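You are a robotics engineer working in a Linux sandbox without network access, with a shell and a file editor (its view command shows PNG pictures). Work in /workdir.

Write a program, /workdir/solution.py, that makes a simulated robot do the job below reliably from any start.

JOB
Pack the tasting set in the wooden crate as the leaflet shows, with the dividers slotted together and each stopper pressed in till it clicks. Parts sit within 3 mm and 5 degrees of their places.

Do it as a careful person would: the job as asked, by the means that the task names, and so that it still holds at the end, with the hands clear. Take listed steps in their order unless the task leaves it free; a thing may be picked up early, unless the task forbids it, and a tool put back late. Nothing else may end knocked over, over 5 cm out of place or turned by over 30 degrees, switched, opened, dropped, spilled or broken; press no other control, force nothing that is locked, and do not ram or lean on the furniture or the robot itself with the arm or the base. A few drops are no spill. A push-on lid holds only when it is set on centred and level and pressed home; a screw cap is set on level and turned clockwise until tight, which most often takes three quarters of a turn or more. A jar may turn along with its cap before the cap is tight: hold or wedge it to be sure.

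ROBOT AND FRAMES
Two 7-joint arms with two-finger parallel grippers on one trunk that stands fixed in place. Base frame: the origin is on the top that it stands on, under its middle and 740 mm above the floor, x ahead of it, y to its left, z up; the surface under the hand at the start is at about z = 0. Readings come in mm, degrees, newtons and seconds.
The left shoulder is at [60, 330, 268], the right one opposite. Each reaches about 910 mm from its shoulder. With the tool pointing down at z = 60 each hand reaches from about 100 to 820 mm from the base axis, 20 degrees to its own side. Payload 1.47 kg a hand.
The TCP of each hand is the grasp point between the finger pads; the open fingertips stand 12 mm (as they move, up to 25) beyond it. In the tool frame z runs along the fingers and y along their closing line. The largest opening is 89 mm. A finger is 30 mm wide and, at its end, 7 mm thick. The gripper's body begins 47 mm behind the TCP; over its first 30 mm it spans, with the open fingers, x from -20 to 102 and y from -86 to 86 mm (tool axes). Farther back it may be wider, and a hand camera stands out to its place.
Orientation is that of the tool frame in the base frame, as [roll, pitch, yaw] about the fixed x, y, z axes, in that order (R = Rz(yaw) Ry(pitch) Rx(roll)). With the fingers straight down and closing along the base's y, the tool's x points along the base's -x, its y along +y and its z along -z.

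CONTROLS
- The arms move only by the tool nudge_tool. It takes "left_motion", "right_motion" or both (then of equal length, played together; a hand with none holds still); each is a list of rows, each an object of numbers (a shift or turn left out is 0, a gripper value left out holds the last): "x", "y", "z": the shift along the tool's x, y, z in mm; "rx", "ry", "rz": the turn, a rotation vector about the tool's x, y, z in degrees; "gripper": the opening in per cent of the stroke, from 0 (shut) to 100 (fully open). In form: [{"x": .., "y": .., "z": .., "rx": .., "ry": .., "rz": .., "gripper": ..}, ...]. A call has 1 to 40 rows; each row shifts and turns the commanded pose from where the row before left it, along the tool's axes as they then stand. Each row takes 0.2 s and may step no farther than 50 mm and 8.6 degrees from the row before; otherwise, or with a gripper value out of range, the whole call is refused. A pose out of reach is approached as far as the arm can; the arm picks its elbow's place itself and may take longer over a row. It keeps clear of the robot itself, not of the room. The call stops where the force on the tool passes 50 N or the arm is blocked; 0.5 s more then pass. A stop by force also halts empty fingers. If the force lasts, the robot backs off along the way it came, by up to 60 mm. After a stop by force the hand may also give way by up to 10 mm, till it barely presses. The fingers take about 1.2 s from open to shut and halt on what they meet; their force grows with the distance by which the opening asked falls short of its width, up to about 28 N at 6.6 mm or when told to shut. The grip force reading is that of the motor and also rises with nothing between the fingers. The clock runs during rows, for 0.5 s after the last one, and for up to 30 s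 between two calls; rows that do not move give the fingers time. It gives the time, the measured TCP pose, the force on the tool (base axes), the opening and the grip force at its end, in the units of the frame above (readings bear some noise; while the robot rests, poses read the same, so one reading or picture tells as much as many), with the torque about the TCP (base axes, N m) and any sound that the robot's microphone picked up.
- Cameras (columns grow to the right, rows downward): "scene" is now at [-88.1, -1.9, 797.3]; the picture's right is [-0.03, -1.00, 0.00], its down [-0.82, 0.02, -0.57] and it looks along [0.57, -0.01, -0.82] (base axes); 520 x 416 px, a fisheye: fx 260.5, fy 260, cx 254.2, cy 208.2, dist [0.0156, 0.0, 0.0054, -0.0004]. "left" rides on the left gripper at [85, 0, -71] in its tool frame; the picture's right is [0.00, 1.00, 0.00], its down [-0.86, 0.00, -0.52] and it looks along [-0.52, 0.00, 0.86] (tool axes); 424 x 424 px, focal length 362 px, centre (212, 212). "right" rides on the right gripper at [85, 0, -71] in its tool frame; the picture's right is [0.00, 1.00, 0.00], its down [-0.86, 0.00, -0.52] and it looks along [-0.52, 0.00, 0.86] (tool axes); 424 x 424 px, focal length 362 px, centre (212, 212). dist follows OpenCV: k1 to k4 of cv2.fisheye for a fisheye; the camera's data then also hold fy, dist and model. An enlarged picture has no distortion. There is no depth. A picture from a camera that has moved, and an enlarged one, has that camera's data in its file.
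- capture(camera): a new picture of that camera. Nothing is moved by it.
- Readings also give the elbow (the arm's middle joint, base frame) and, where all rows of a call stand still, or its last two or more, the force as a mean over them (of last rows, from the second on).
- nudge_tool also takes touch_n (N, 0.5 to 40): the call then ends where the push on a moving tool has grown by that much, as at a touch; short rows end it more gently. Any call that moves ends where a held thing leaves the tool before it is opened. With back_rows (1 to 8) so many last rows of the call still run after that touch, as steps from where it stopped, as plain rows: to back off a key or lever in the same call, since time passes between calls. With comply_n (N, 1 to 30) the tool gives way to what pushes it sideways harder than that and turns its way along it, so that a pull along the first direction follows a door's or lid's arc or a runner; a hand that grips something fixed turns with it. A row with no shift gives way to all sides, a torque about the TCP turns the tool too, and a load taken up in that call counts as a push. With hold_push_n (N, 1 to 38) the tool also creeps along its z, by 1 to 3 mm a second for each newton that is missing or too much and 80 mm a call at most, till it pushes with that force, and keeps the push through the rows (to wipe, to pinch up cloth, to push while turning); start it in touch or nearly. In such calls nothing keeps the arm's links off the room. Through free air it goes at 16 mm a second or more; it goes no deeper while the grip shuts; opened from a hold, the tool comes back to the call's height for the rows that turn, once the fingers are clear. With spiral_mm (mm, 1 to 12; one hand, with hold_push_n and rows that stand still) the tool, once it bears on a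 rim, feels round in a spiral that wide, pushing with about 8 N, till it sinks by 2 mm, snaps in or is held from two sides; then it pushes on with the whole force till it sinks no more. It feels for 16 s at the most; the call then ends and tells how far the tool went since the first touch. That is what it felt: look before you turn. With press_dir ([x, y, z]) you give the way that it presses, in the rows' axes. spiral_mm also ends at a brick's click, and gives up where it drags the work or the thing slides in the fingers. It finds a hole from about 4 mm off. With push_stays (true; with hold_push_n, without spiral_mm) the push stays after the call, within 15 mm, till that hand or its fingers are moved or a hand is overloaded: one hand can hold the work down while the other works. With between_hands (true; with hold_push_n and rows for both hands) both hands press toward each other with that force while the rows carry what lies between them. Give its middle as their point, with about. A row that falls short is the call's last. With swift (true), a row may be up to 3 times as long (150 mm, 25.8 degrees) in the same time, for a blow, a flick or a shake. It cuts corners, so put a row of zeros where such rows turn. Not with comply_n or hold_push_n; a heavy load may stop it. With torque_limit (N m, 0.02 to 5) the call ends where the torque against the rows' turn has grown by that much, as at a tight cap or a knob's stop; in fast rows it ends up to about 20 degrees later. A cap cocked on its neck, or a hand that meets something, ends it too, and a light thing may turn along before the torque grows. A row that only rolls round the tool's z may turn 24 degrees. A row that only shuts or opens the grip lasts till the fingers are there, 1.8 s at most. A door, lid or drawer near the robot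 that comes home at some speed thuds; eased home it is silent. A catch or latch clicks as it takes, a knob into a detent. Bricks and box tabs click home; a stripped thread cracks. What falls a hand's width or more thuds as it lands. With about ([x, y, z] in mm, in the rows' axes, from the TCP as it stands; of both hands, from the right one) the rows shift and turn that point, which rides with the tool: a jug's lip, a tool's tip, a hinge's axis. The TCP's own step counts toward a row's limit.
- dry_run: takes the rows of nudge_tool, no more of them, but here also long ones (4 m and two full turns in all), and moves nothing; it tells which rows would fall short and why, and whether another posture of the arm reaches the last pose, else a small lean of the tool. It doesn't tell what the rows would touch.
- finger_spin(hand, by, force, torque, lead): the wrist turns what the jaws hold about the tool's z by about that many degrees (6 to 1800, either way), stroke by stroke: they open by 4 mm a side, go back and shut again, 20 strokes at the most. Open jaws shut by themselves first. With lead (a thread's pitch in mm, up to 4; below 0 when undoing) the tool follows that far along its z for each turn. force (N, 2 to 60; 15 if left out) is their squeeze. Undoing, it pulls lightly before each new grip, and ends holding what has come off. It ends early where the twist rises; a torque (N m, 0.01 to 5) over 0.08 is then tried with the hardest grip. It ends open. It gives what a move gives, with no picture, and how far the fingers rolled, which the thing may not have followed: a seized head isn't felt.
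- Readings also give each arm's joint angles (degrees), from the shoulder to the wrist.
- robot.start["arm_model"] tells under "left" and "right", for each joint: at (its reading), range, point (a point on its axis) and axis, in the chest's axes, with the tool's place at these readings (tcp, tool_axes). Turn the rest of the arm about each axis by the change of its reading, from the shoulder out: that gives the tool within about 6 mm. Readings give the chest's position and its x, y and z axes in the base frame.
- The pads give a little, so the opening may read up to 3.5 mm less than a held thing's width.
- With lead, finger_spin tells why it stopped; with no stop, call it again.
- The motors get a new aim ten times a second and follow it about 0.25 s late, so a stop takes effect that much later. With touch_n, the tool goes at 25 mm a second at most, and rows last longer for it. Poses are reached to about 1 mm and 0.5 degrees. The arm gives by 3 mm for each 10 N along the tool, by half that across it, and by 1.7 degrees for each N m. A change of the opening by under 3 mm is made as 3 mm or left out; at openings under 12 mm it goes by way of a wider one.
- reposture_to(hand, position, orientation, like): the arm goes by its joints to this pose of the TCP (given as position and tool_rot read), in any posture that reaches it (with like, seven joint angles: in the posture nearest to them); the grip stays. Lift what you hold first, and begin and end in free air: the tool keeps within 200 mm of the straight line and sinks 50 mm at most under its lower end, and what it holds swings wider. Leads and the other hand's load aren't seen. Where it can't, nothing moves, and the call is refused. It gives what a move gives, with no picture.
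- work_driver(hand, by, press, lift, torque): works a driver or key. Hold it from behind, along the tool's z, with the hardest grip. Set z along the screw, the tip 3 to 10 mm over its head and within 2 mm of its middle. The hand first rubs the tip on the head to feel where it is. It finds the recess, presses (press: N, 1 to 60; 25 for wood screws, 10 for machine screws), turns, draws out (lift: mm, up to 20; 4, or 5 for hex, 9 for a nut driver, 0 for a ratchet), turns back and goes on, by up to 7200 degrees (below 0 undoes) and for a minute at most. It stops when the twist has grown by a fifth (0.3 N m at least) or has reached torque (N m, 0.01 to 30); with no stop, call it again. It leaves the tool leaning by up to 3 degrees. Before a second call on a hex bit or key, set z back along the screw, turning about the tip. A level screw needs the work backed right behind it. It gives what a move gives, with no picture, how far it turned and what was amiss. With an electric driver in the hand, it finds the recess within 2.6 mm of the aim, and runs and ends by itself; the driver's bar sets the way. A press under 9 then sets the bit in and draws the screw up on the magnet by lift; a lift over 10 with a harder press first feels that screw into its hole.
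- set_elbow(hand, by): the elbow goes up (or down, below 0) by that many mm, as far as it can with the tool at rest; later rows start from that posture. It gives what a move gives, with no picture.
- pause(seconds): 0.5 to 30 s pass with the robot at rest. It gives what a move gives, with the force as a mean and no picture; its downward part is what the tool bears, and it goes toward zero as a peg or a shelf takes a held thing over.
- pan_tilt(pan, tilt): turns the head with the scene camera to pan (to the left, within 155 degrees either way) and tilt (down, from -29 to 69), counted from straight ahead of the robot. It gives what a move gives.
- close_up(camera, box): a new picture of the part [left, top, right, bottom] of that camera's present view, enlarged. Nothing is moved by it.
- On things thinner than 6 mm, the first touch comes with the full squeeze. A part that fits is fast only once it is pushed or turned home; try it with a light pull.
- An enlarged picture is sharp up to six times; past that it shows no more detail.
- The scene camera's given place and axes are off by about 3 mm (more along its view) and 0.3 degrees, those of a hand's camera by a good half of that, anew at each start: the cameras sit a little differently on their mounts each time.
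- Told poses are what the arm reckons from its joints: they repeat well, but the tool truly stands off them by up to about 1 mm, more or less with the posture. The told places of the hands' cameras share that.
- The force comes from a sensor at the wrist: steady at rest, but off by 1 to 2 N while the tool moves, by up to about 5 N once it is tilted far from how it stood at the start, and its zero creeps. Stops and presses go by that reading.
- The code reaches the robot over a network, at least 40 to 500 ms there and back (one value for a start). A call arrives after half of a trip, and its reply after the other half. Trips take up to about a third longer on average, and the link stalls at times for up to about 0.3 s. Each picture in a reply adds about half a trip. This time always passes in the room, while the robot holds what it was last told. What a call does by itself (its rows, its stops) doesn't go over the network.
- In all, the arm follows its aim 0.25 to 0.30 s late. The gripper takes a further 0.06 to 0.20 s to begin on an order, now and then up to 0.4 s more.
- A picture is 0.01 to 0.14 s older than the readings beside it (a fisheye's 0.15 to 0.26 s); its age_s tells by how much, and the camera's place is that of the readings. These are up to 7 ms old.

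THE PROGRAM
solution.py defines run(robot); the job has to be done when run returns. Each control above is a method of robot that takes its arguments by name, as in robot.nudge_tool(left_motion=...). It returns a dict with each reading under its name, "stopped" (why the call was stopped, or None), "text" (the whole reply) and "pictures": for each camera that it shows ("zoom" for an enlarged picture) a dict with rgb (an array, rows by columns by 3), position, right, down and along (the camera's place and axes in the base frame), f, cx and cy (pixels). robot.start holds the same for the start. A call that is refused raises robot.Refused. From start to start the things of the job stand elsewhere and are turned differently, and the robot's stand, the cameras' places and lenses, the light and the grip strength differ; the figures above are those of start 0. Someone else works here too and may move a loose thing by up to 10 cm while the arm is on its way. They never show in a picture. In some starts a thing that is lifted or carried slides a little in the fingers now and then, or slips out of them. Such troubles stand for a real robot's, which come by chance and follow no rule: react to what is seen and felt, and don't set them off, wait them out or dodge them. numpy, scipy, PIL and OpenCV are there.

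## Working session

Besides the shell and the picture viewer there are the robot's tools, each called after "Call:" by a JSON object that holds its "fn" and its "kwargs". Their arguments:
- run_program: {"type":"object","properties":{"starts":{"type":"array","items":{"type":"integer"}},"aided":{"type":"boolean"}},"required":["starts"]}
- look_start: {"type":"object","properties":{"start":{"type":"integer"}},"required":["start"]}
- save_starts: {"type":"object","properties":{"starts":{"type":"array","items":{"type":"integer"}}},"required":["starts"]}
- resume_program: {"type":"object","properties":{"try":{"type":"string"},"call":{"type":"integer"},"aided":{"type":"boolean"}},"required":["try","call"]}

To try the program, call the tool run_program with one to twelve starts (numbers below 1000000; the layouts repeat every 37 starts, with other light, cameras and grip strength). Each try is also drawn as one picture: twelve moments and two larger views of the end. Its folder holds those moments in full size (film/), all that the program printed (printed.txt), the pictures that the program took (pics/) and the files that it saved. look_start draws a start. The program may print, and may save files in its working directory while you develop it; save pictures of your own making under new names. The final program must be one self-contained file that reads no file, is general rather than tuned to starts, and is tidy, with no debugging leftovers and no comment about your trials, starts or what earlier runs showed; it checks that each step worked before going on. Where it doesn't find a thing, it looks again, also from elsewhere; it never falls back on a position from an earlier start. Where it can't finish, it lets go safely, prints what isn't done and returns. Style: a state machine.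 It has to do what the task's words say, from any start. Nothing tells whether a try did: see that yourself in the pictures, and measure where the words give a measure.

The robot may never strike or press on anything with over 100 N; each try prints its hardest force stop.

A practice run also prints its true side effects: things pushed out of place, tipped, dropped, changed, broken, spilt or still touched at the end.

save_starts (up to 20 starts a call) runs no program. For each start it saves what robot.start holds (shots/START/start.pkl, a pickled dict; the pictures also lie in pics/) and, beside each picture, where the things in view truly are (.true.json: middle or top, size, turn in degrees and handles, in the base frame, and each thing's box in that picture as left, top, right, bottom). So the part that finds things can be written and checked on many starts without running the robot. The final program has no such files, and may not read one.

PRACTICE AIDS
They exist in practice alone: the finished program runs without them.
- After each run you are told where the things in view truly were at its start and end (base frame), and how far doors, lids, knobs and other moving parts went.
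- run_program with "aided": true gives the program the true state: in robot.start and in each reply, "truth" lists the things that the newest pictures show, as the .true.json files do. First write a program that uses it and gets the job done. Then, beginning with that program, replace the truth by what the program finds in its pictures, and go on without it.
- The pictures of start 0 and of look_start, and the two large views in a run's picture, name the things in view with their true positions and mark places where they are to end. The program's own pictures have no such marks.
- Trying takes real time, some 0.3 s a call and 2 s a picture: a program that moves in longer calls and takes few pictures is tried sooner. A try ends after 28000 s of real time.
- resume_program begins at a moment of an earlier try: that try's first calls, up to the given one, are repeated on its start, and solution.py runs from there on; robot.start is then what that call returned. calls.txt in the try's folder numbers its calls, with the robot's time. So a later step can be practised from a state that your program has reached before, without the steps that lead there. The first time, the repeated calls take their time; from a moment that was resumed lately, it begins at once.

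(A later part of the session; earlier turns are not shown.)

```bash
cd /workdir && cat src/b_view.py src/e_solids.py
```

```text
# ---------------------------------------------------------------- pictures

WOOD_HUE = np.array([0.22, -0.38])      # log(R/G) and log(B/G) of the table top in white light
COLOURS = ("orange", "green", "blue")   # the crate's rows, from the front
# How brightness and hue change wherever such a colour lies over any background.
TINTS = {"orange": (-0.15, 1.0, 0.0), "green": (-0.15, -0.9, -0.3), "blue": (-0.15, -0.5, 0.7), "brown": (-0.5, 0.6, 0.3)}


def ramp(value, low, high):
    return np.clip((value - low) / (high - low), 0, 1)


def log_colour(rgb, blur):
    """Channels: brightness, log(R/G), log(B/G)."""
    L = np.log(cv2.GaussianBlur(rgb.astype(np.float32), (0, 0), blur) + 6)
    return np.dstack([L.mean(2), L[..., 0] - L[..., 1], L[..., 2] - L[..., 1]])


def colour_cast(rgb):
    """How far the table's colour in a picture is from its colour in white light."""
    hue = log_colour(rgb, 2.0)[..., 1:].reshape(-1, 2)
    centre = WOOD_HUE
    for reach in (0.22, 0.15, 0.1, 0.1):
        near = np.linalg.norm(hue - centre, axis=1) < reach
        if near.sum() > 500:
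            centre = np.median(hue[near], axis=0)
    return centre - WOOD_HUE


class View:
    """A picture with its camera; maps of it are worked out when they are needed, and kept for a while."""

    def __init__(self, picture, cast=(0.0, 0.0)):
        self.rgb, self.cast = picture["rgb"], np.float32(cast)
        self.pose = Pose(np.array(picture["position"], float),
                         np.column_stack([picture["right"], picture["down"], picture["along"]]))
        self.f, self.centre = picture["f"], np.array([picture["cx"], picture["cy"]], float)
        self.fisheye = picture["dist"] if picture.get("model") == "fisheye" else None
        self.free = np.ones(self.rgb.shape[:2], np.float32)    # 0 where the robot hides the view

    def project(self, points):
        q = self.pose.into(points)
        if self.fisheye is None:
            return self.centre + self.f * q[..., :2] / np.maximum(q[..., 2:], 1.0)
        r = np.linalg.norm(q[..., :2], axis=-1, keepdims=True)
        angle = np.arctan2(r, q[..., 2:])
        angle = angle * (1 + sum(k * angle ** (2 * i + 2) for i, k in enumerate(self.fisheye)))
        return self.centre + self.f * angle * q[..., :2] / np.maximum(r, 1e-9)

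    def on_level(self, pixels, z):
        """Where the rays of these pixels meet the height z."""
        q = (np.asarray(pixels, float) - self.centre) / self.f
        ray = np.concatenate([q, np.ones_like(q[..., :1])], -1) @ self.pose.R.T
        return self.pose.p + ray * (z - self.pose.p[2]) / np.minimum(ray[..., 2:], -1e-3)

    def pixel_size(self, point):
        return max(self.pose.into(point)[2], 1.0) / self.f

    @staticmethod
    def read(image, pixels, border=cv2.BORDER_CONSTANT):
        """The image's values at pixels (..., 2), interpolated."""
        flat = np.float32(pixels).reshape(-1, 2) - 0.5
        padded = np.pad(flat, ((0, -len(flat) % 1024), (0, 0))).reshape(-1, 1024, 2)
        values = cv2.remap(image, padded, None, cv2.INTER_LINEAR, borderMode=border)
        return values.reshape((-1,) + image.shape[2:])[:len(flat)].reshape(pixels.shape[:-1] + image.shape[2:])

    def at(self, image, points):
        return self.read(image, self.project(points))

    @lru_cache(32)
    def colour(self, blur):
        return log_colour(self.rgb, blur) - np.float32([0, *self.cast])

    @lru_cache(20)
    def greyness(self, blur):
        _, red, blue = cv2.split(self.colour(0.8))
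        return cv2.GaussianBlur(ramp(blue - red, -0.45, -0.28), (0, 0), blur)

    @lru_cache(64)
    def mask(self, name):
        """How much each pixel (0 to 1) looks like that material."""
        light, red, blue = cv2.split(self.colour(0.8))
        if name == "blue":
            return ramp(blue - 0.6 * red, 0.17, 0.37) * ramp(blue, 0.1, 0.2) * ramp(light, 3.0, 3.3)
        if name == "green":
            return ramp(np.minimum(-red - 0.6 * blue - 0.1, -2 * red + 0.05), 0.08, 0.3) * ramp(-blue, -0.05, 0.1)
        if name == "orange":
            return ramp(np.maximum(red + blue, red - 0.48), -0.08, 0.0) * ramp(red, 0.1, 0.2) * ramp(-blue, 0.05, 0.15)
        if name == "brown":
            around = cv2.resize(cv2.medianBlur(np.uint8(40 * light[::4, ::4]), 25), light.shape[::-1]) / np.float32(40)
            return (ramp(red + blue + 0.3 * np.clip(around - light - 0.2, 0, 0.7), -0.06, 0.01)
                    * ramp(red, 0.06, 0.13) * ramp(-red, -0.6, -0.5) * ramp(-blue, -0.05, 0.03))
        if name == "cork":
            speckle = cv2.GaussianBlur(np.abs(log_colour(self.rgb, 0.5) - log_colour(self.rgb, 1.6))[..., 0], (0, 0), 1.5)
            return ramp(speckle - np.median(speckle), 0.005, 0.06)
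        return ramp(-blue, 0.6, 0.75) * ramp(-red, -0.36, -0.28) * ramp(red, -0.02, 0.06)    # yellow

    def sees(self, points):
        return self.at(self.free, points)

    def hide(self, points):
        """Mark the convex hull of these points as hidden."""
        points = points[self.pose.into(points)[:, 2] > 15]
        if len(points) > 2:
            corners = np.clip(self.project(points), -3000, 3000).astype(np.int32)
            cv2.fillConvexPoly(self.free, cv2.convexHull(corners), 0.0)

    def steps(self, image, points, normals, reach):
        """The image's step, from outside to inside, across edges at points with outward normals."""
        here = self.project(points)
        across = reach * unit(self.project(points + 0.5 * normals) - here)
        step = (self.read(image, here - across, cv2.BORDER_REPLICATE)
                - self.read(image, here + across, cv2.BORDER_REPLICATE))
        seen = self.read(self.free, here)
        return step * (seen[..., None] if image.ndim == 3 else seen)


def line(a, b, normal, spacing):
    """Rows of a point and its outward normal along an edge from a to b."""
    a, b = np.array(a, float), np.array(b, float)
    count = max(2, round(dist(a, b) / spacing))
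    points = a + np.outer((np.arange(count) + 0.5) / count, b - a)
    return np.hstack([points, np.tile(np.array(normal, float), (count, 1))])


def mirrored(edges, axis):
    flip = np.ones(6)
    flip[[axis, axis + 3]] = -1
    return np.vstack([edges, edges * flip])


def placed(edges, p, R):
    """Edge points and normals for a batch of poses."""
    return edges[:, :3] @ R.swapaxes(-1, -2) + p[..., None, :], edges[:, 3:] @ R.swapaxes(-1, -2)


def soft(step, scale):
    """A step, levelled off so that a few strong edges don't outweigh the rest."""
    return step / (np.abs(step) + scale)


def strength(step, scale=0.25):
    """The levelled size of a colour step."""
    return soft(np.sqrt(step[..., 0] ** 2 + 4 * (step[..., 1] ** 2 + step[..., 2] ** 2)), scale)


# ---------------------------------------------------------------- glasses, bottles and stoppers

class Shape:
    """A solid of revolution. Heights count from its middle; its outline runs from the foot to the top."""

    def __init__(self, name, outline, rings, spacing, stances, cork=0.0, rim=0.0):
        self.name, self.stances = name, stances      # the middle's height and the axis's rise as it may rest
        self.rim = rim                               # the width of the rim round its mouth
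        outline = np.array(outline, float)
        self.half = outline[-1, 0] / 2
        self.outline = outline - [self.half, 0]
        self.radius, self.coloured_from = outline[:, 1].max(), cork - self.half - 0.1
        closed = np.vstack([(-self.half, 0), self.outline, (self.half, 0)])
        faces = unit(np.diff(closed, axis=0) * [1, -1])[:, ::-1]     # outward normals, as (axial, radial)
        bands = [(a + (b - a) * (i + 0.5) / n, face, dist(a, b) / n) for a, b, face in zip(closed, closed[1:], faces)
                 for n in [max(1, round(dist(a, b) / spacing))] for i in range(n)]
        skin = [(*self.ring(h, r, angle), *self.ring(*face, angle), 2 * math.pi * r * width / count)
                for k, ((h, r), face, width) in enumerate(bands) for count in [max(3, round(6.3 * r / spacing))]
                for angle in 2 * math.pi * (np.arange(count) + k / 2) / count]
        self.skin = np.array(skin)                   # point, normal, area
        self.coloured = self.skin[:, 2] > self.coloured_from
        self.flanks = np.array([(a + (b - a) * t).tolist() + [*face, dist(a, b) / n]
                                for a, b, face in zip(closed, closed[1:], faces) if face[1] > 0.5
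                                for n in [max(1, round(2 * dist(a, b) / spacing))] for t in (np.arange(n) + 0.5) / n])
        self.corners = [(*closed[i], faces[i - 1], faces[i], weight) for i, weight in rings]

    @staticmethod
    def ring(height, radius, angle):
        return radius * math.cos(angle), radius * math.sin(angle), height

    def radius_at(self, height):
        return np.interp(height, *self.outline.T)

    def distance(self, height, radius):
        """Roughly how far points lie outside it."""
        side = radius - self.radius_at(height)
        for h, r in self.outline:
            side = np.minimum(side, np.hypot(radius - r, height - h))
        end = np.abs(height) - self.half
        return np.hypot(side.clip(0), end.clip(0)) + np.maximum(side, end).clip(None, 0)


UP = math.pi / 2
CORK_LENGTH = 13.0
GOOD_FIT = 0.45      # the edge score of a solid that is surely there
SEEN_FIT = 0.34      # and of one that is seen where it was expected
GLASS = Shape("glass", [(0, 18), (60, 22)], [(1, 0.6), (2, 1.5)], 10, [(30, UP), (20, rad(3.8)), (30, -UP)], rim=1.9)
BOTTLE = Shape("bottle", [(0, 22), (56, 22), (65, 18.5), (75, 10), (90, 10), (90.5, 11.5), (95, 11.5)],
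               [(1, 0.7), (7, 2.0)], 11, [(47.5, UP), (22, 0.0)], rim=3.4)
STOPPER = Shape("stopper", [(0, 7), (CORK_LENGTH, 7), (CORK_LENGTH + 0.01, 12), (22.8, 12), (24, 10.8)],
                [(3, 1.0), (4, 1.5), (5, 1.5)], 4, [(12, UP), (12, 0.0), (11, rad(21)), (12, -UP)], CORK_LENGTH)


def frames(axes):
    """Rotation matrices whose z axes are these."""
    x = unit(np.cross(axes, [0.61, 0.79, 0.03]))
    return np.stack([x, np.cross(axes, x), axes], -1)


@dataclass(eq=False)
class Solid:
    shape: Shape
    colour: str
    p: np.ndarray        # its middle
    axis: np.ndarray     # from its foot to its top
    fit: float = 0.0     # how well it lay on the edges in the pictures

    def __str__(self):
        return self.shape.name if self.shape is STOPPER else f"{self.colour} {self.shape.name}"

    def moved(self, pose):
        return replace(self, p=pose.out(self.p), axis=pose.R @ self.axis)

    def along(self, height):
        return self.p + np.multiply.outer(height, self.axis)

    def skin(self):
        return Pose(self.p, frames(self.axis)).out(self.shape.skin[:, :3])

    def frames(self, reference):
        """The frames in which it looks the same; the first has its y axis level, or along the reference."""
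        side = unit(np.cross(Z, self.axis)) if abs(self.axis[2]) < 0.9 else unit(reference - (reference @ self.axis) * self.axis)
        return np.column_stack([np.cross(side, self.axis), side, self.axis]) @ about_z(np.radians(np.arange(0, 360, 15)))

    def distance(self, points):
        height = (points - self.p) @ self.axis
        return self.shape.distance(height, np.linalg.norm(points - self.along(height), axis=-1))

    @property
    def tilt(self):
        return math.acos(np.clip(self.axis[2], -1, 1))

    @property
    def lowest(self):
        h, r = self.shape.outline.T
        return float((self.p[2] + h * self.axis[2] - r * math.sin(self.tilt)).min())

    def silhouette(self, view, grow=0.0):
        """Its outline's filling, as a picture."""
        image = np.zeros(view.free.shape, np.uint8)
        frame, around = Pose(self.p, frames(self.axis)), heading(np.linspace(0, 2 * math.pi, 20))
        rings = [view.project(frame.out((r + grow) * around + h * (1 + grow / self.shape.half) * Z))
                 for h, r in self.shape.outline]
        if view.pose.into(self.p)[2] > 50:
            for pair in zip(rings, rings[1:]):
                cv2.fillConvexPoly(image, cv2.convexHull(np.vstack(pair).clip(-3000, 3000).astype(np.int32)), 1)
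        return image > 0


def hidden_below(ground, p):
    """For solids with their middles at these places: the height below which the crate hides them."""
    return np.where(ground(p) == FLOOR, RIM, -10.0)


def facing_skin(view, shape, p, axes, floor):
    """For a batch of poses: pixels of the skin, and how much of the silhouette each one stands for."""
    R = frames(axes)
    towards = unit(view.pose.p - p)[:, None] @ R
    points = shape.skin[:, :3] @ R.swapaxes(-1, -2) + p[:, None]
    areas = shape.skin[:, 6] * dot(shape.skin[:, 3:6], towards).clip(0) * (points[..., 2] > np.reshape(floor, (-1, 1)))
    for step in (3, 8, 14) if shape is STOPPER else ():
        x, y, z = np.moveaxis(shape.skin[:, :3] + step * towards, -1, 0)
        areas *= (np.abs(z) > shape.half) | (np.hypot(x, y) > shape.radius_at(z) - 0.1)
    return view.project(points), areas


def outline_edges(eye, shape, p, axes, whole_rim=False):
    """For a batch of poses: points, outward normals and lengths of the edges that show from the eye."""
    offset = eye - p
    height = dot(offset, axes)[:, None]
    near = unit(offset - height * axes + 1e-6)
    away = dot(offset, near)[:, None]
    side = np.cross(axes, near)

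    def place(h, radial, cos, sin):
        return h[..., None] * axes[:, None] + radial[..., None] * (cos[..., None] * near[:, None] + sin[..., None] * side[:, None])
    parts = []
    h, r, axial, radial, length = shape.flanks.T
    cos = (r - (height - h) * axial / radial) / np.maximum(away, 1e-6)
    length = length * ramp(np.abs(cos), 1, 0.8) * (away / np.hypot(away, height)) ** (4 if shape is GLASS else 2)
    length = length * (h > shape.coloured_from)
    cos = cos.clip(-1, 1)
    for sin in (np.sqrt(1 - cos ** 2), -np.sqrt(1 - cos ** 2)):
        parts.append((place(h, r, cos, sin), place(axial, radial, cos, sin), length))
    angle = np.linspace(0, 2 * math.pi, 24, endpoint=False)[None]
    cos, sin = np.cos(angle), np.sin(angle)
    for h, r, below, above, weight in shape.corners:
        front = [ramp((axial * (height - h) + radial * (away * cos - r)) / np.hypot(away, height), -0.05, 0.05)
                 for axial, radial in (below, above)]
        point = place(np.array(h), np.array(r), cos, sin)
        normal = unit(np.cross(place(np.array(0.0), np.array(1.0), -sin, cos), offset[:, None] - point))
        normal *= np.sign(dot(normal, place(*np.array(below + above), cos, sin)))[..., None]
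        parts.append((point, normal, weight * r * 0.26 * np.abs(front[0] - front[1])))
        if shape.rim and h > 0:
            outward = normal * np.sign(dot(normal, place(np.array(0.0), np.array(1.0), cos, sin)))[..., None]
            steep = weight * r * 0.26 * ramp(height / np.hypot(away, height), *((0.35, 0.7) if whole_rim else (0.75, 0.95)))
            parts.append((point, outward, steep * front[0] * front[1]))
            if whole_rim:
                parts.append((place(np.array(h), np.array(r - shape.rim), cos, sin), -outward, 0.6 * steep * np.ones_like(cos)))
    points, normals, lengths = (np.concatenate(part, 1) for part in zip(*parts))
    return points + p[:, None], normals, lengths


def edge_score(views, solid, p, axes, mm, floor, plain):
    """How well outlines at these poses lie on edges, above the floor; close views count most.

    Edges of the solid's colour tell what it is. Plain edges of any colour, which make up that part of the score, tell
    more exactly where it is: glass is clear at its edges, and it glints.
    """
    total = weight = 1e-6
    for view in views:
        points, normals, lengths = outline_edges(view.pose.p, solid.shape, p, axes, floor > 0)
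        blur, reach = reach_for(view, solid.p, mm)
        lengths = lengths * (points[..., 2] > floor) / max(view.pixel_size(solid.p), 0.3)
        step = view.steps(view.colour(blur), points, normals, reach)
        total = total + (lengths * (plain * strength(step) + (1 - plain) * soft(step @ TINTS[solid.colour], 0.15))).sum(1)
        weight = weight + lengths[0] @ (0.2 + 0.8 * view.sees(points[0]))
    return total / weight


def area_score(views, images, shape, p, axes, ground):
    """The sum of the images (a channel for colour, one for cork) over the silhouettes, in square mm."""
    total, floor = 0, hidden_below(ground, p)
    for view, image in zip(views, images):
        pixels, areas = facing_skin(view, shape, p, axes, floor)
        values = view.read(image, pixels)
        values = np.where(shape.coloured, values[..., 0], values[..., 1])
        clear = 1 if shape is STOPPER else 1.5 * areas / shape.skin[:, 6]      # glass seen at a slant shows no colour
        total = total + (areas * np.where(values < 0, clear * values, values)).sum(1)
    return total


def showing(view, solid, floor=-10.0):
    """The part of its silhouette that is in view, and the part of that which has its colour."""
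    pixels, areas = facing_skin(view, solid.shape, solid.p[None], solid.axis[None], floor)
    areas = areas * solid.shape.coloured
    seen = areas * view.read(view.free, pixels)
    return seen.sum() / max(areas.sum(), 1e-6), (seen * view.read(view.mask(solid.colour), pixels)).sum() / max(seen.sum(), 1e-6)


def fit_solid(views, solid, shift, swing, sizes=(2.0, 0.7), floor=-10.0, pivot=None, samples=20):
    """Fit a solid to its edges. It may shift by about each row of shift and swing by about each row of swing."""
    views = [view for view in views if showing(view, solid, floor)[0] > 0.25]
    shift, swing = np.reshape(shift, (-1, 3)), np.reshape(swing, (-1, 3))
    pivot = solid.p if pivot is None else pivot

    def poses(rows):
        R = turn(rows[:, len(shift):] @ swing)
        return pivot + R @ (solid.p - pivot) + rows[:, :len(shift)] @ shift, R @ solid.axis
    if not views:
        return solid, 0.0
    row = np.zeros(len(shift) + len(swing))
    for k, mm in enumerate(sizes):
        def score(rows):
            return edge_score(views, solid, *poses(rows), mm, floor, 0.85 if mm < 1.6 else 0.5) - 0.004 * (rows ** 2).sum(1)
        row, _ = maximise(score, row, np.full(len(row), 0.4 ** k), 4 + len(row) // 2, (20 if k else samples) + 8 * len(row))
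    p, axis = poses(row[None])
    coloured, plain = (edge_score(views, solid, p, axis, sizes[-1], floor, part)[0] for part in (0.4, 0.85))
    on_wood = floor > 0 or solid.colour == "orange"      # there, colour tells little
    return replace(solid, p=p[0], axis=axis[0]), float(max(coloured, on_wood * (plain - 0.12)))


def settle(views, solid, ground, spread=3.0):
    """Fit a solid that rests on something. One that stands is set squarely on the ground, unless it plainly leans."""
    square, square_value, floor = None, -1.0, hidden_below(ground, solid.p)
    if abs(solid.axis[2]) > math.cos(rad(7)):
        square, _ = fit_solid(views, solid, spread * np.eye(3)[:2], [], (2.0,), floor)
        square = replace(square, p=np.append(square.p[:2], ground(square.p[None])[0] + solid.shape.half),
                         axis=np.sign(solid.axis[2]) * Z)
        square, square_value = fit_solid(views, square, 1.5 * np.eye(3)[:2], [], (1.2, 0.7), floor)
        feet = square.p + 1.5 * solid.shape.radius * heading(np.arange(8) * math.pi / 4)
        if np.ptp(ground(feet)) < 1 and square_value > GOOD_FIT:
            return square, square_value
    free, value = fit_solid(views, solid, spread * np.diag([1, 1, 0.7]), rad(7) * frames(solid.axis).T[:2], floor=floor)
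    return (square, square_value) if square_value > 0.87 * value else (free, value)


def track(views, solid, ground):
    """Fit a solid that rests as before, but may have shifted and turned a little."""
    swing = [rad(6) * Z] if abs(solid.axis[2]) < 0.99 else []
    return fit_solid(views, solid, 3 * np.eye(3)[:2], swing, (3.0, 1.5, 0.7), hidden_below(ground, solid.p))


def resting(rows, stance, ground):
    """Middles and axes for rows of x, y and yaw."""
    height, rise = stance
    return (np.column_stack([rows[:, :2], ground(rows, rise == UP) + height]),
            math.cos(rise) * heading(rows[:, 2]) + math.sin(rise) * Z)


class Finder:
    """Finds solids one by one, each time the one that explains most of the coloured pixels still left."""

    def __init__(self, views, ground, region):
        self.views, self.ground, self.region = views, ground, region
        self.left = [view.free.copy() for view in views]
        self.known = []

    def explain(self, solid, margin=1.5):
        self.known.append(solid)
        for view, left in zip(self.views, self.left):
            left[solid.silhouette(view, margin)] = 0

    def evidence(self, colour):
        images = []
        for view, left in zip(self.views, self.left):
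            own = view.mask(colour)
            other = sum(view.mask(name) for name in COLOURS if name != colour) + 0.6 * view.mask("yellow")
            other = other.clip(0, 1) * (colour in COLOURS)
            cork = (view.mask("cork") - 0.35) * (1 - own) - own if colour == "brown" else own
            images.append(left[..., None] * np.dstack([own - 0.7 * (1 - own) * (1 - other), cork]))
        return images

    def seeds(self, images, shape):
        """The places where most views agree on the colour."""
        step = shape.radius / 4
        low, high = self.region
        grid = np.stack(np.meshgrid(np.arange(low[0], high[0], step), np.arange(low[1], high[1], step), [0.0]), -1)[:, :, 0]
        grid[..., 2] = self.ground(grid.reshape(-1, 3)).reshape(grid.shape[:2]) + shape.radius + 2
        doubt = 0.15 if shape is STOPPER else 0.7
        votes = sum(view.at(image, grid)[..., 0].clip(-doubt) for view, image in zip(self.views, images))
        votes = cv2.GaussianBlur(votes, (0, 0), 2)
        peaks = (votes == cv2.dilate(votes, np.ones((9, 9)))) & (votes > 0.1)
        return grid[peaks][np.argsort(-votes[peaks])]

    def guesses(self, views, images, shape, colour, seed):
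        """The best pose of each stance near a seed, with its score."""
        found = []
        for stance in shape.stances:
            def score(rows):
                return area_score(views, images, shape, *resting(rows, stance, self.ground), self.ground)
            lying = abs(stance[1]) < UP
            starts = np.array([(*seed[:2], yaw) for yaw in np.arange(16 if lying else 1) * math.pi / 8])
            start = starts[score(starts).argmax()]
            for flip in (0, math.pi) if lying else (0,):
                row, value = maximise(score, start + [0, 0, flip], [0.3 * shape.half] * 2 + [0.25], 5, 30)
                p, axis = resting(row[None], stance, self.ground)
                if all(other.distance(p)[0] > 0.5 * shape.radius for other in self.known):
                    found.append((value, Solid(shape, colour, p[0], axis[0])))
        return found

    def next(self, shapes, colour):
        """The best solid of these shapes and this colour, if there is one."""
        evidence = self.evidence(colour)
        for seed in self.seeds(evidence, shapes[0])[:4]:
            near = seed + 30 * heading(np.arange(4) * UP)
            chosen = [i for i, view in enumerate(self.views) if view.sees(near).any() or view.sees(seed[None]).any()]
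            views, images = [self.views[i] for i in chosen], [evidence[i] for i in chosen]
            options = [option for shape in shapes for option in self.guesses(views, images, shape, colour, seed)]
            options.sort(key=lambda option: -option[0])
            top, fits = options[0][0] if options else 0.0, []
            for area, guess in options[:4]:
                if area > 0.6 * max(top, guess.shape.radius ** 2):
                    solid, solid.fit = settle(views, guess, self.ground)
                    area = area_score(views, images, solid.shape, solid.p[None], solid.axis[None], self.ground)[0]
                    doubt = (solid.shape is GLASS) * (0.25 if solid.axis[2] < -0.5 else 0.1)    # it fits inside a bottle
                    fits.append((solid.fit + area / top - doubt, solid))
            if fits:
                return max(fits, key=lambda fit: fit[0])[1]
        return None
```

```bash
cd /workdir && cat build.py devtail.py replay.py sm.py pic.py ed.py; cat tmp/cl2.py
```

```text
"build.py [final] [KEY=VALUE ...]"
import sys,glob
s=''.join(open(f).read().rstrip('\n')+'\n' for f in sorted(glob.glob('/workdir/src/*.py')))
import re
s=re.sub(r'\n+(# -{60,})',r'\n\n\n\1',s)
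if 'final' not in sys.argv:
    s+='\n\nOPT=dict(%s)\n'%','.join(a for a in sys.argv[1:] if '=' in a)+open('/workdir/devtail.py').read()
open('/workdir/solution.py','w').write(s); compile(s,'solution.py','exec'); print(len(s.splitlines()),'lines')
import pickle, time, traceback
np.set_printoptions(precision=1,suppress=True,linewidth=200)
class Rec:
    def __init__(s,robot):
        s.r=robot; s.start=robot.start; s.Refused=robot.Refused; s.calls=[]; s.truth=None; s.clock=0; s.f=open('log.txt','w'); s.wall=0
        if 'left' not in (s.start.get('pictures') or {}): s.start=dict(s.start,pictures={c:robot.capture(camera=c)['pictures'][c] for c in ('scene','left','right')})
        s.first=s.strip(s.start,True)
    def strip(s,r,keep=False):
        r=dict(r)
        if r.get('pictures') and not keep: r['pictures']={k:{a:b for a,b in v.items() if a!='rgb'} for k,v in r['pictures'].items()}
        return r
    def log(s,*a): print('%d/%.0f'%(len(s.calls),s.clock),*a,file=s.f,flush=True)
    def __getattr__(s,name):
        def call(**kw):
            try: r=getattr(s.r,name)(**kw)
            except s.Refused as e:
                s.calls.append((name,kw,str(e))); s.log('REFUSED',name,e); raise
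            s.calls.append((name,kw,s.strip(r))); s.clock=r.get('clock',s.clock)
            if r.get('truth'): s.truth=r['truth']
            if name=='dry_run' and 'every row is in reach' not in r['text']: s.log('  DRY',r['text'][:300].replace('\n',' '))
            if name=='reposture_to': s.log('  REPOSTURE',kw['hand'])
            if 'heard' in r.get('text',''): s.log('  ',[l for l in r['text'].split('\n') if 'heard' in l])
            return r
        return call
LAST=[0]
def instrument(rec,job):
    G=globals()
    def near(x):
        name=str(x).replace('glass','shot glass')
        p=x.p+(22.5*Z if isinstance(x,Divider) else 0)
        c=[t for t in rec.truth or [] if t['name']==name]
        if not c: return ''
        t=min(c,key=lambda t:dist(t['centre'],p)); return 'err %s tilt %s'%(p-t['centre'],t.get('tilt'))
    def d(x): return '%s %s'%(x,x.p)+(' yaw %.1f'%np.degrees(x.pose.yaw) if isinstance(x,Divider) else ' ax %s'%np.round(x.axis,2).tolist())
    def hook(owner,name,after):
        f=owner[name] if isinstance(owner,dict) else getattr(owner,name); f=getattr(f,'orig',f)
        def g(*a,**k):
            r=f(*a,**k); after(r,*a,**k); return r
        g.__name__=name; g.orig=f
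        if isinstance(owner,dict): owner[name]=g
        else: setattr(owner,name,g)
    def state(name):
        f=getattr(job,name)
        def g():
            rec.log('STATE',name,'cpu %.0f'%time.process_time())
            if OPT.get('stop')==name: return None
            if name=='recover' and job.troubles>OPT.get('most',4): return None
            try: return f()
            except Trouble as e: rec.log('TROUBLE',name,e); raise
        g.__name__=name; setattr(job,name,g)
    for n in 'begin survey take_stock find_rack find_fallen hand_over withdraw choose take carry seat_divider seat_solid seat_stopper set_down drag push centre tamp_divider press_stopper review recover'.split():
        if hasattr(job,n): state(n)
    import sys
    caller=lambda: sys._getframe(3).f_code.co_name
    hook(G,'fit_crate',lambda r,*a,**k: (r[1]<0.4 or caller()!='sight_crate' or any(dist(t['centre'][:2],r[0].p[:2])>1.3 for t in rec.truth or [] if 'crate' in t['name'])) and rec.log('  crate',caller(),r[0].p[:2],'%.1f q%.2f'%(np.degrees(r[0].yaw),r[1]),[np.array(t['centre'][:2]) for t in rec.truth or [] if 'crate' in t['name']]))
    hook(G,'find_mat',lambda r,*a,**k: rec.log('  mat',r[0].p[:2],'q%.2f'%r[1]))
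    DV=[]; hook(G,'fit_divider',lambda r,*a,**k: DV.append(round(r[1],2)))
    hook(job,'find_again',lambda r,x: isinstance(x,Divider) and not x.fallen and rec.log('  div',d(r),'q',DV[-2:],near(r)))
    hook(G,'find_dividers',lambda r,*a,**k: rec.log('  rack',[d(x) for x in r]))
    hook(G,'fit_solid',lambda r,v,x,*a,**k: not LAST.__setitem__(0,r[1]) and caller() not in ('settle','sight_packed') and caller()!='sight_grasp' and sys._getframe(3).f_code.co_name!='take_stock' and rec.log('  fit',caller(),d(r[0]),'moved',r[0].p-x.p,'%.0fdeg q%.2f'%(np.degrees(math.acos(min(1,r[0].axis@x.axis))),r[1]),near(r[0])))
    hook(job,'identify',lambda r,v,sure,*a: rec.log('  identify',len(v),'views; unseen',[(s.name,c) for s,c in job.world.unseen()],*['\n      %s q%.2f %s'%(d(x),x.fit,near(x)) for x in job.world.loose if x not in sure]))
    def dv(x): return '%s mid %s tilt %.0f along %s %s'%(x,x.middle,np.degrees(np.arccos(x.pose.R[2,2])),x.pose.R[:,0].round(2).tolist(),min(['%05.1f true %s tilt %s'%(dist(t['centre'],x.middle),t['centre'],t.get('tilt')) for t in rec.truth or [] if t['name']==str(x)]+['999']))
    hook(G,'search_fallen',lambda r,*a: rec.log('  fallen',dv(r[0]),'q%.2f'%r[1]))
    hook(G,'fit_fallen',lambda r,v,x,*a: caller()!='max' and sys._getframe(2).f_code.co_name!='<genexpr>' and rec.log('  refit',dv(r[0]),'by',r[0].middle-x.middle,'%.0fdeg q%.2f'%(np.degrees(x.pose.angle_to(r[0].pose)),r[1])))
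    def rescue(p,thing,goal): rec.log('  rescue',p and '%s w%.0f c%.0f/%.0f/%.0f tool %s z %s way %s'%(p.hand,p.grasp.width,p.grasp.cost,p.pick.cost,p.put.cost,p.pick.pose.p,p.pick.pose.R[:,2].round(2).tolist(),p.pick.way))
    hook(job.planner,'rescue_plan',rescue); hook(job.planner,'push_plan',rescue)
    hook(job,'feel_along',lambda r,*a: sys._getframe(2).f_code.co_name=='seize' and rec.log('  felt %.1f'%r))
    if OPT.get('drop'): exec('dropper(rec,job)',G,dict(rec=rec,job=job))
    def plan(p,thing,stages):
        rec.log('  plan',d(thing),p and '%s b%.0f w%.0f c%.0f/%.0f/%.0f lean %.0f/%.0f way %s to %s'%(p.hand,0 if isinstance(thing,Divider) else np.degrees(math.atan2(p.grasp.thing.axis[0],-p.grasp.thing.axis[2])),p.grasp.width,p.grasp.cost,p.pick.cost,p.put.cost,*[np.degrees(np.arccos(-x.pose.R[2,2].clip(-1,1))) for x in (p.pick,p.put)],p.pick.way,d(p.put.target)))
    hook(job.planner,'best_plan',plan)
    hook(job.planner,'drag_plan',lambda p,t: plan(p,t,0))
    hook(job.planner,'route',lambda r,h,g,*a: r is None and rec.log('  NO ROUTE',job.arms.tool(h).p,g.p))
    def trav(r,pose,q=None,*a,**k):
        h=job.hand; q=posture(h,pose.p,pose.R)[0] if q is None else q; e=np.degrees(job.arms.joints(h)-q)
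        if not r: rec.log('  NO WAY',pose.p)
        elif dist(forward(h,q)[2][3],job.arms.readings[h+'_elbow'])>70 or abs(e[6])>60: rec.log('  drift',h,e.round(),np.degrees(q).round())
    hook(job,'try_travel',trav)
    hook(job,'lower',lambda r,*a,**k: rec.log('  lower %.1f'%r,'xy',(job.arms.tool(job.hand).p-a[0].pose.p)[:2],'F',job.arms.readings[job.hand+'_wrist_force']))
    hook(job.arms,'shift',lambda r,h,s: s and caller() in ('seat','press_stopper') and rec.log('  shift',s[0],job.arms.tool(h).p,'F',job.arms.force(h)))
    hook(job,'sink_to',lambda r,*a: caller()=='seat' and rec.log('  sink %.1f'%r))
    def inhand(r,v):
        if job.grasp and not job.grasp.edgewise:
            x=job.grasp.thing.moved(job.arms.tool(job.hand)); ch=dist(job.grasp.thing.p,job.plan.grasp.thing.p)
            c=[t for t in rec.truth or [] if t['name']==str(x).replace('glass','shot glass')]; p=x.p+(22.5*Z if isinstance(x,Divider) else 0)
            e=min([dist(t['centre'],p) for t in c]+[99])
            if ch>2.5 or 2.5<e<25: rec.log('  HELD',d(x),'changed %.1f'%ch,near(x),'gap',job.arms.gap(job.hand))
    hook(job,'sight_grasp',inhand)
    hook(job.arms,'grip',lambda r,h,g: g==0 and rec.log('  gap',job.arms.gap(h)))
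    hook(job,'sight_packed',lambda r,v,p: rec.log('  offset',p,(r.p-p.p)[:2],'q%.2f'%LAST[0],near(r.moved(job.world.crate))) if r else rec.log('  UNSEEN',p,len(v),'views q%.2f'%LAST[0]))
def dropper(rec,job):
    nth,kind=OPT['drop'][min(OPT['drop'],key=lambda x:abs(x-rec.start['left_position'][0]))]; count=[0]; carry=job.carry; choose=job.choose
    def c():
        count[0]+=job.tries['seat',job.place]==0 and job.is_at(job.plan.pick.above)
        if count[0]!=nth: return carry()
        count[0]=99; a=job.arms; h=job.hand; t=a.tool(h); rec.log('DROP',nth,kind)
        if kind[0]=='rack': a.move(h,[t.shifted([kind[1],0,0]),Pose(t.p+[kind[1],0,kind[2]-70],turn(rad(kind[3])*Y)@t.R)],15.)
        else:
            put=job.put_station().above; mid=t.towards(put,kind[1]).shifted([kind[2],0,0]); mid=Pose(mid.p,about_z(rad(kind[5] if len(kind)>5 else 0))@turn(rad(kind[3])*job.grasp.thing.moved(mid).pose.R[:,0])@mid.R)
            a.move(h,[t.at_height(160),mid.at_height(160),mid.at_height(kind[4])])
        a.grip(h,60); a.move(h,[a.tool(h).at_height(170)]); a.grip(h,0); raise Trouble('dropped')
    def ch(): return choose() if len(job.world.seated)<max(nth,OPT.get('upto',0)) or job.world.missing_lengths() or any(d.fallen for d in job.world.dividers) else None
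    c.__name__='carry'; ch.__name__='choose'; job.carry=c; job.choose=ch
def run(robot):
    rec=Rec(robot); job=Job(rec); instrument(rec,job)
    try: job.run()
    except Exception: traceback.print_exc(); rec.log(traceback.format_exc())
    finally:
        if not OPT.get('replay'): pickle.dump((rec.first,rec.calls),open('calls.pkl','wb'))
        print('calls',len(rec.calls),'clock',rec.clock,'cpu %.0f'%time.process_time())
"replay(run, upto): runs the present src against a recorded try; stops (raising Stop) at call number upto or where the calls diverge"
import sys,os,glob,pickle; sys.path.insert(0,'/workdir')
exec(open('/workdir/dev.py').read())
OPT=dict(replay=1); exec(open('/workdir/devtail.py').read())
class Stop(BaseException): pass
class Fake:
    class Refused(Exception): pass
    def __init__(s,run,upto=None):
        s.dir='/workdir/runs/'+run if os.path.isdir('/workdir/runs/'+run) else glob.glob('/workdir/runs/%s*'%run)[0]; s.start,s.calls=pickle.load(open(s.dir+'/calls.pkl','rb')); s.i=0; s.upto=upto
        s.files=sorted((f for f in glob.glob(s.dir+'/pics/*.png') if not os.path.basename(f).startswith('000')),key=lambda f:int(os.path.basename(f).split('_')[0]))
        s.pic={}; k=0
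        for i,(n,kw,r) in enumerate(s.calls):
            if isinstance(r,dict) and r.get('pictures'):
                for c in r['pictures']:
                    if k<len(s.files): s.pic[i,c]=s.files[k]
                    k+=1
    def reply(s,i):
        r=dict(s.calls[i][2])
        if r.get('pictures'): r['pictures']={c:dict(v,rgb=np.array(Image.open(s.pic[i,c]).convert('RGB'))) for c,v in r['pictures'].items()}
        return r
    def __getattr__(s,name):
        def call(**kw):
            if s.i==s.upto or s.i>=len(s.calls): raise Stop('end')
            n,k,r=s.calls[s.i]
            if n!=name: raise Stop('diverged at %d: %s was %s'%(s.i,name,n))
            s.i+=1
            if isinstance(r,str): raise s.Refused(r)
            return s.reply(s.i-1)
        return call
def replay(run,upto=None):
    os.chdir('/workdir/tmp'); fake=Fake(run,upto); rec=Rec(fake); job=Job(rec); instrument(rec,job)
    try: job.run()
    except Stop as e: print('stopped:',e,fake.i)
    os.chdir('/workdir'); return job,fake
"sm.py run: summary of each start: troubles, final offsets"
import sys,glob,pickle,re,numpy as np
for d in sorted(glob.glob('/workdir/runs/%s*'%sys.argv[1]),key=lambda d:int(d.split('start')[1])):
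    L=open(d+'/log.txt').read().split('\n'); print('==',d[14:],L[-2][:40], {k:sum(('STATE '+k+' ') in l for l in L) for k in('survey','take','carry','centre','set_down','press_stopper')})
    last=None
    for l in L:
        m=re.search(r'lower ([-\d.]+)',l)
        if re.search('TROUBLE|UNSEEN|REFUSED|HELD|Traceback|Error|NO WAY|heard: (?!snap)|plan .* None$',l) or (m and float(m.group(1))>12.5):
            t=re.sub(r' +',' ',l).replace(' ax [0.0, 0.0, 1.0]','')[:int(sys.argv[2]) if len(sys.argv)>2 else 130]
            if t.split(' ',1)[1]!=last: print('  ',t)
            last=t.split(' ',1)[1]
"pic.py run scale cols calls...  -> tmp/m.png"
import sys; sys.path.insert(0,'/workdir')
exec(open('/workdir/replay.py').read())
f=Fake(sys.argv[1]); ims=[]
for a in sys.argv[4:]:
    for i in (range(*map(int,a.split('-'))) if '-' in a else [int(a)]):
        r=f.calls[i][2]
        if isinstance(r,dict) and r.get('pictures'):
            for p in f.reply(i)['pictures'].values(): ims.append(cv2.putText(p['rgb'].copy(),str(i),(5,18),0,.6,(255,0,0),2))
montage(ims,int(sys.argv[3]),'/workdir/tmp/m.png',float(sys.argv[2]))
def sub(path,*pairs):
    path='/workdir/src/'+[f for f in __import__('os').listdir('/workdir/src') if f.startswith(path)][0] if '/' not in path and '.' not in path else path
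    s=open(path).read()
    for a,b in zip(pairs[::2],pairs[1::2]):
        assert s.count(a)==1,(s.count(a),a)
        s=s.replace(a,b)
    open(path,'w').write(s)
import pickle,sys,numpy as np
np.set_printoptions(precision=1,suppress=True,linewidth=200)
first,calls=pickle.load(open('/workdir/runs/%s/calls.pkl'%sys.argv[1],'rb'))
for i in range(int(sys.argv[2]),int(sys.argv[3])):
    n,kw,r=calls[i]
    if isinstance(r,str): print(i,n,r); continue
    h='left' if 'left_motion' in kw else 'right' if 'right_motion' in kw else sys.argv[4] if len(sys.argv)>4 else 'left'
    if n=='nudge_tool' or n=='pause':
        rows=kw.get(h+'_motion',[])
        print(i,n,h,len(rows),'sum',np.array([sum(x.get(k,0) for x in rows) for k in ('x','y','z')]),[x['gripper'] for x in rows if 'gripper' in x],kw.get('touch_n'),'->',np.array(r[h+'_position']),np.array(r[h+'_tool_rot']),'F',np.array(r[h+'_wrist_force']),'gap',r[h+'_finger_gap'],r[h+'_finger_force'],(r['stopped'] or '')[:60])
    else: print(i,n,{k:v for k,v in kw.items() if 'motion' not in k})
```

```bash
cd /workdir && python3 sm.py 035_start109 150; grep -n "isn't seen" -B8 runs/035_start109/log.txt | head -40 | cut -c1-200
```

```text
== 035_start109 1333/1932   REPOSTURE right {'survey': 6, 'take': 35, 'carry': 26, 'centre': 1, 'set_down': 5, 'press_stopper': 3}
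   259/431 lower 40.8 xy [-0.4 0. ] F [-0.4, 0.1, 0.3]
   380/601 TROUBLE take the orange bottle isn't seen where it was
   597/942 HELD orange bottle [ 176.6 -359.5 119.8] ax [-0.23, 0.01, 0.97] changed 0.9 err [-2.4 0.5 -1.2] tilt 15 gap 44.1
   604/950 HELD orange bottle [ 199.8 -415.8 117.7] ax [-0.0, 0.0, 1.0] changed 0.9 err [-3.2 -1.8 -1.3] tilt 2 gap 44.1
   621/969 TROUBLE take the orange bottle isn't seen where it was
   895/1340 UNSEEN orange bottle 1 views q0.00
   1049/1533 NO WAY [ 260.5 -217.7 150.2]
   1149/1675 NO WAY [ 176.8 -208.2 141.2]
116-363/582   gap 22.4
117-373/591   crate sight_crate [366.5  28.9] -89.9 q0.67 [array([365.,  30.])]
118-373/591   offset blue bottle [-0.3  0. ] q0.66 err [ 0.3  0.5 -0.5] tilt 0
119-373/591 STATE choose cpu 28
120-373/591   plan orange bottle [ 180.2 -362.3   50.2] ax [-0.23, -0.01, 0.97] right b-45 w23 c12/10/11 lean 32/45 way [0. 0. 1.] to orange bottle [308.3 114.9  63.5] ax [0.0, 0.0, 1.0]
121-373/591 STATE take cpu 30
122-379/601   fit track orange bottle [ 174.7 -359.9   50.2] ax [-0.23, -0.0, 0.97] moved [-5.4  2.4  0. ] 0deg q0.27 err [-4.3  2.1 -0.8] tilt 15
123-380/601   fit track orange bottle [ 180.2 -362.3   50.2] ax [-0.23, -0.01, 0.97] moved [0. 0. 0.] 0deg q0.00 err [ 1.2 -0.3 -0.8] tilt 15
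124:380/601 TROUBLE take the orange bottle isn't seen where it was
--
132-421/663 STATE take_stock cpu 35
133-421/663   fit take_stock stopper [426.  109.5 110. ] ax [0.0, 0.0, 1.0] moved [ 3.  -5.4  0. ] 0deg q0.31 
134-421/663   identify 8 views; unseen []
135-421/663 STATE choose cpu 37
136-421/663   plan orange bottle [ 178.8 -362.2   50.2] ax [-0.23, -0.01, 0.97] right b-45 w23 c12/10/11 lean 37/45 way [0. 0. 1.] to orange bottle [309.  114.6  63.5] ax [0.0, 0.0, 1.0]
137-421/663 STATE take cpu 39
138-427/674   fit track orange bottle [ 178.7 -360.5   50.2] ax [-0.23, -0.0, 0.97] moved [-0.1  1.7  0. ] 0deg q0.32 err [-0.3  1.5 -0.8] tilt 15
139-428/674   fit track orange bottle [ 178.8 -362.2   50.2] ax [-0.23, -0.01, 0.97] moved [0. 0. 0.] 0deg q0.00 err [-0.2 -0.2 -0.8] tilt 15
140:428/674 TROUBLE take the orange bottle isn't seen where it was
--
156-475/749   plan orange bottle [ 178.9 -362.2   50.2] ax [-0.23, -0.0, 0.97] right b-45 w23 c12/16/11 lean 43/45 way [0. 0. 1.] to orange bottle [308.7 114.6  63.5] ax [0.0, 0.0, 1.0]
157-475/749 STATE take cpu 50
158-481/761   DRY right hand would fall short: row 1, 2 (row 1: the arm would meet the robot's body; short by 7.0 mm and 0.0 degrees; no clear posture reaches the last pose from here; it does with the
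159-481/761 STATE choose cpu 50
160-481/761   plan orange bottle [ 178.9 -362.2   50.2] ax [-0.23, -0.0, 0.97] right b-60 w23 c13/11/17 lean 47/60 way [0. 0. 1.] to orange bottle [308.7 114.6  63.5] ax [0.0, 0.0, 1.0]
161-481/761 STATE take cpu 53
162-487/772   fit track orange bottle [ 178.9 -362.2   50.2] ax [-0.23, -0.0, 0.97] moved [0. 0. 0.] 0deg q0.00 err [-0.1 -0.2 -0.8] tilt 15
163-488/772   fit track orange bottle [ 178.9 -362.2   50.2] ax [-0.23, -0.0, 0.97] moved [0. 0. 0.] 0deg q0.00 err [-0.1 -0.2 -0.8] tilt 15
164:488/772 TROUBLE take the orange bottle isn't seen where it was
--
172-530/834 STATE take_stock cpu 58
173-530/834   fit take_stock stopper [425.6 109.5 110. ] ax [0.0, 0.0, 1.0] moved [ 2.9 -5.6  0. ] 0deg q0.30 
174-530/834   identify 8 views; unseen []
175-530/834 STATE choose cpu 60
176-530/834   plan orange bottle [ 178.7 -362.3   50.2] ax [-0.23, 0.0, 0.97] right b-60 w23 c13/12/17 lean 49/60 way [0. 0. 1.] to orange bottle [308.6 114.7  63.5] ax [0.0, 0.0, 1.0]
177-530/834 STATE take cpu 63
178-535/846   fit track orange bottle [ 178.7 -362.3   50.2] ax [-0.23, 0.0, 0.97] moved [0. 0. 0.] 0deg q0.00 err [-0.3 -0.3 -0.8] tilt 15
179-536/846   fit track orange bottle [ 178.7 -362.3   50.2] ax [-0.23, 0.0, 0.97] moved [0. 0. 0.] 0deg q0.00 err [-0.3 -0.3 -0.8] tilt 15
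180:536/846 TROUBLE take the orange bottle isn't seen where it was
--
```

```bash
cd /workdir && python3 pic.py 035_start109 0.8 3 378 379 426 427 486 487 && awk -F/ '($1+0>=536 && $1+0<=700)' runs/035_start109/log.txt | cut -c1-190 | grep -v "crate\|mat \|fit take_stock" | head -60
```

```text
536/846   fit track orange bottle [ 178.7 -362.3   50.2] ax [-0.23, 0.0, 0.97] moved [0. 0. 0.] 0deg q0.00 err [-0.3 -0.3 -0.8] tilt 15
536/846 TROUBLE take the orange bottle isn't seen where it was
536/846 STATE recover cpu 63
537/847 STATE survey cpu 63
541/856   drift right [ 69.  -9. -59.  -1. -14.   2.  12.] [ -78.   -8.    0.  105.    0.   82. -108.]
542/858   REPOSTURE right
549/872   drift right [-20.  -2.  12.   0.  10.   0. -12.] [-48. -49.   1. 137.  -4.  87.  43.]
578/910 STATE take_stock cpu 68
578/910   identify 8 views; unseen []
578/910 STATE choose cpu 70
578/910   plan orange bottle [ 179.2 -361.9   50.2] ax [-0.23, 0.0, 0.97] right b-60 w23 c13/12/17 lean 49/60 way [0. 0. 1.] to orange bottle [308.9 114.4  63.5] ax [0.0, 0.0, 1.0]
578/910 STATE take cpu 73
582/922   DRY right hand would fall short: row 2 (row 2: the arm would meet the robot's body; short by 7.0 mm and 0.0 degrees; no clear posture reaches the last pose from here; it does with 
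582/922 STATE choose cpu 73
582/922   plan orange bottle [ 179.2 -361.9   50.2] ax [-0.23, 0.0, 0.97] right b-45 w44 c2/9/8 lean 32/45 way [0. 0. 1.] to orange bottle [ 200.  -415.    48.5] ax [0.0, 0.0, 1.0]
582/922 STATE take cpu 77
587/929   fit track orange bottle [ 176.8 -360.2   50.2] ax [-0.23, 0.01, 0.97] moved [-2.4  1.7  0. ] 0deg q0.47 err [-2.2  1.8 -0.8] tilt 15
592/938   gap 44.1
597/942   HELD orange bottle [ 176.6 -359.5  119.8] ax [-0.23, 0.01, 0.97] changed 0.9 err [-2.4  0.5 -1.2] tilt 15 gap 44.1
597/942 STATE carry cpu 77
604/950   HELD orange bottle [ 199.8 -415.8  117.7] ax [-0.0, 0.0, 1.0] changed 0.9 err [-3.2 -1.8 -1.3] tilt 2 gap 44.1
604/950 STATE set_down cpu 77
611/960   lower 0.2 xy [1.5 0.6] F [0.8, -0.2, 0.4]
615/965 STATE choose cpu 77
615/965   plan orange bottle [ 200.  -415.    47.5] ax [0.0, 0.0, 1.0] right b-30 w23 c2/7/7 lean 30/30 way [0. 0. 1.] to orange bottle [308.9 114.4  63.5] ax [0.0, 0.0, 1.0]
615/965 STATE take cpu 77
620/969   fit track orange bottle [ 200.4 -411.4   47.5] ax [0.0, 0.0, 1.0] moved [0.4 3.6 0. ] 0deg q0.32 err [-3.6  1.6 -0.5] tilt 0
621/969   fit track orange bottle [ 200.  -415.    47.5] ax [0.0, 0.0, 1.0] moved [0. 0. 0.] 0deg q0.00 err [-4.  -2.  -0.5] tilt 0
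621/969 TROUBLE take the orange bottle isn't seen where it was
621/969 STATE recover cpu 78
622/970 STATE survey cpu 78
627/981   REPOSTURE right
635/996   drift right [-19.  -2.  11.  -0.   9.   0. -11.] [-48. -49.   1. 137.  -4.  87.  43.]
661/1032   drift right [ 19.  -2. -12.  -0. -12.   0.  12.] [-21. -49.  -1. 141.   4.  76. -22.]
662/1032 STATE take_stock cpu 83
662/1032   identify 8 views; unseen [] 
662/1032 STATE choose cpu 85
662/1032   plan orange bottle [ 204.8 -413.1   47.5] ax [0.0, 0.0, 1.0] right b15 w23 c1/12/2 lean 15/15 way [0. 0. 1.] to orange bottle [308.7 114.6  63.5] ax [0.0, 0.0, 1.0]
662/1032 STATE take cpu 85
670/1050   fit track orange bottle [ 203.3 -413.2   47.5] ax [0.0, 0.0, 1.0] moved [-1.5 -0.1  0. ] 0deg q0.51 err [-0.7 -0.2 -0.5] tilt 0
673/1056   gap 22.0
678/1061 STATE carry cpu 85
685/1071 STATE seat_solid cpu 86
689/1078   lower -0.1 xy [-0.2  0. ] F [0.3, -0.4, 0.5]
694/1082   offset orange bottle [-0.8 -1.3] q0.55 err [-1.   0.8 -0.5] tilt 0
694/1082 STATE choose cpu 86
694/1082   plan green bottle [ 483.4 -436.    21.6] ax [-0.05, -1.0, -0.01] right b-45 w44 c2/13/11 lean 45/45 way [0. 0. 1.] to green bottle [ 530.  -460.    48.5] ax [0.0, 0.0, 1.0]
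694/1082 STATE take cpu 87
700/1092   fit track green bottle [ 482.4 -436.2   21.6] ax [-0.02, -1.0, -0.01] moved [-0.9 -0.2  0. ] 1deg q0.48 err [ 0.4 -0.2 -0.4] tilt 90
```

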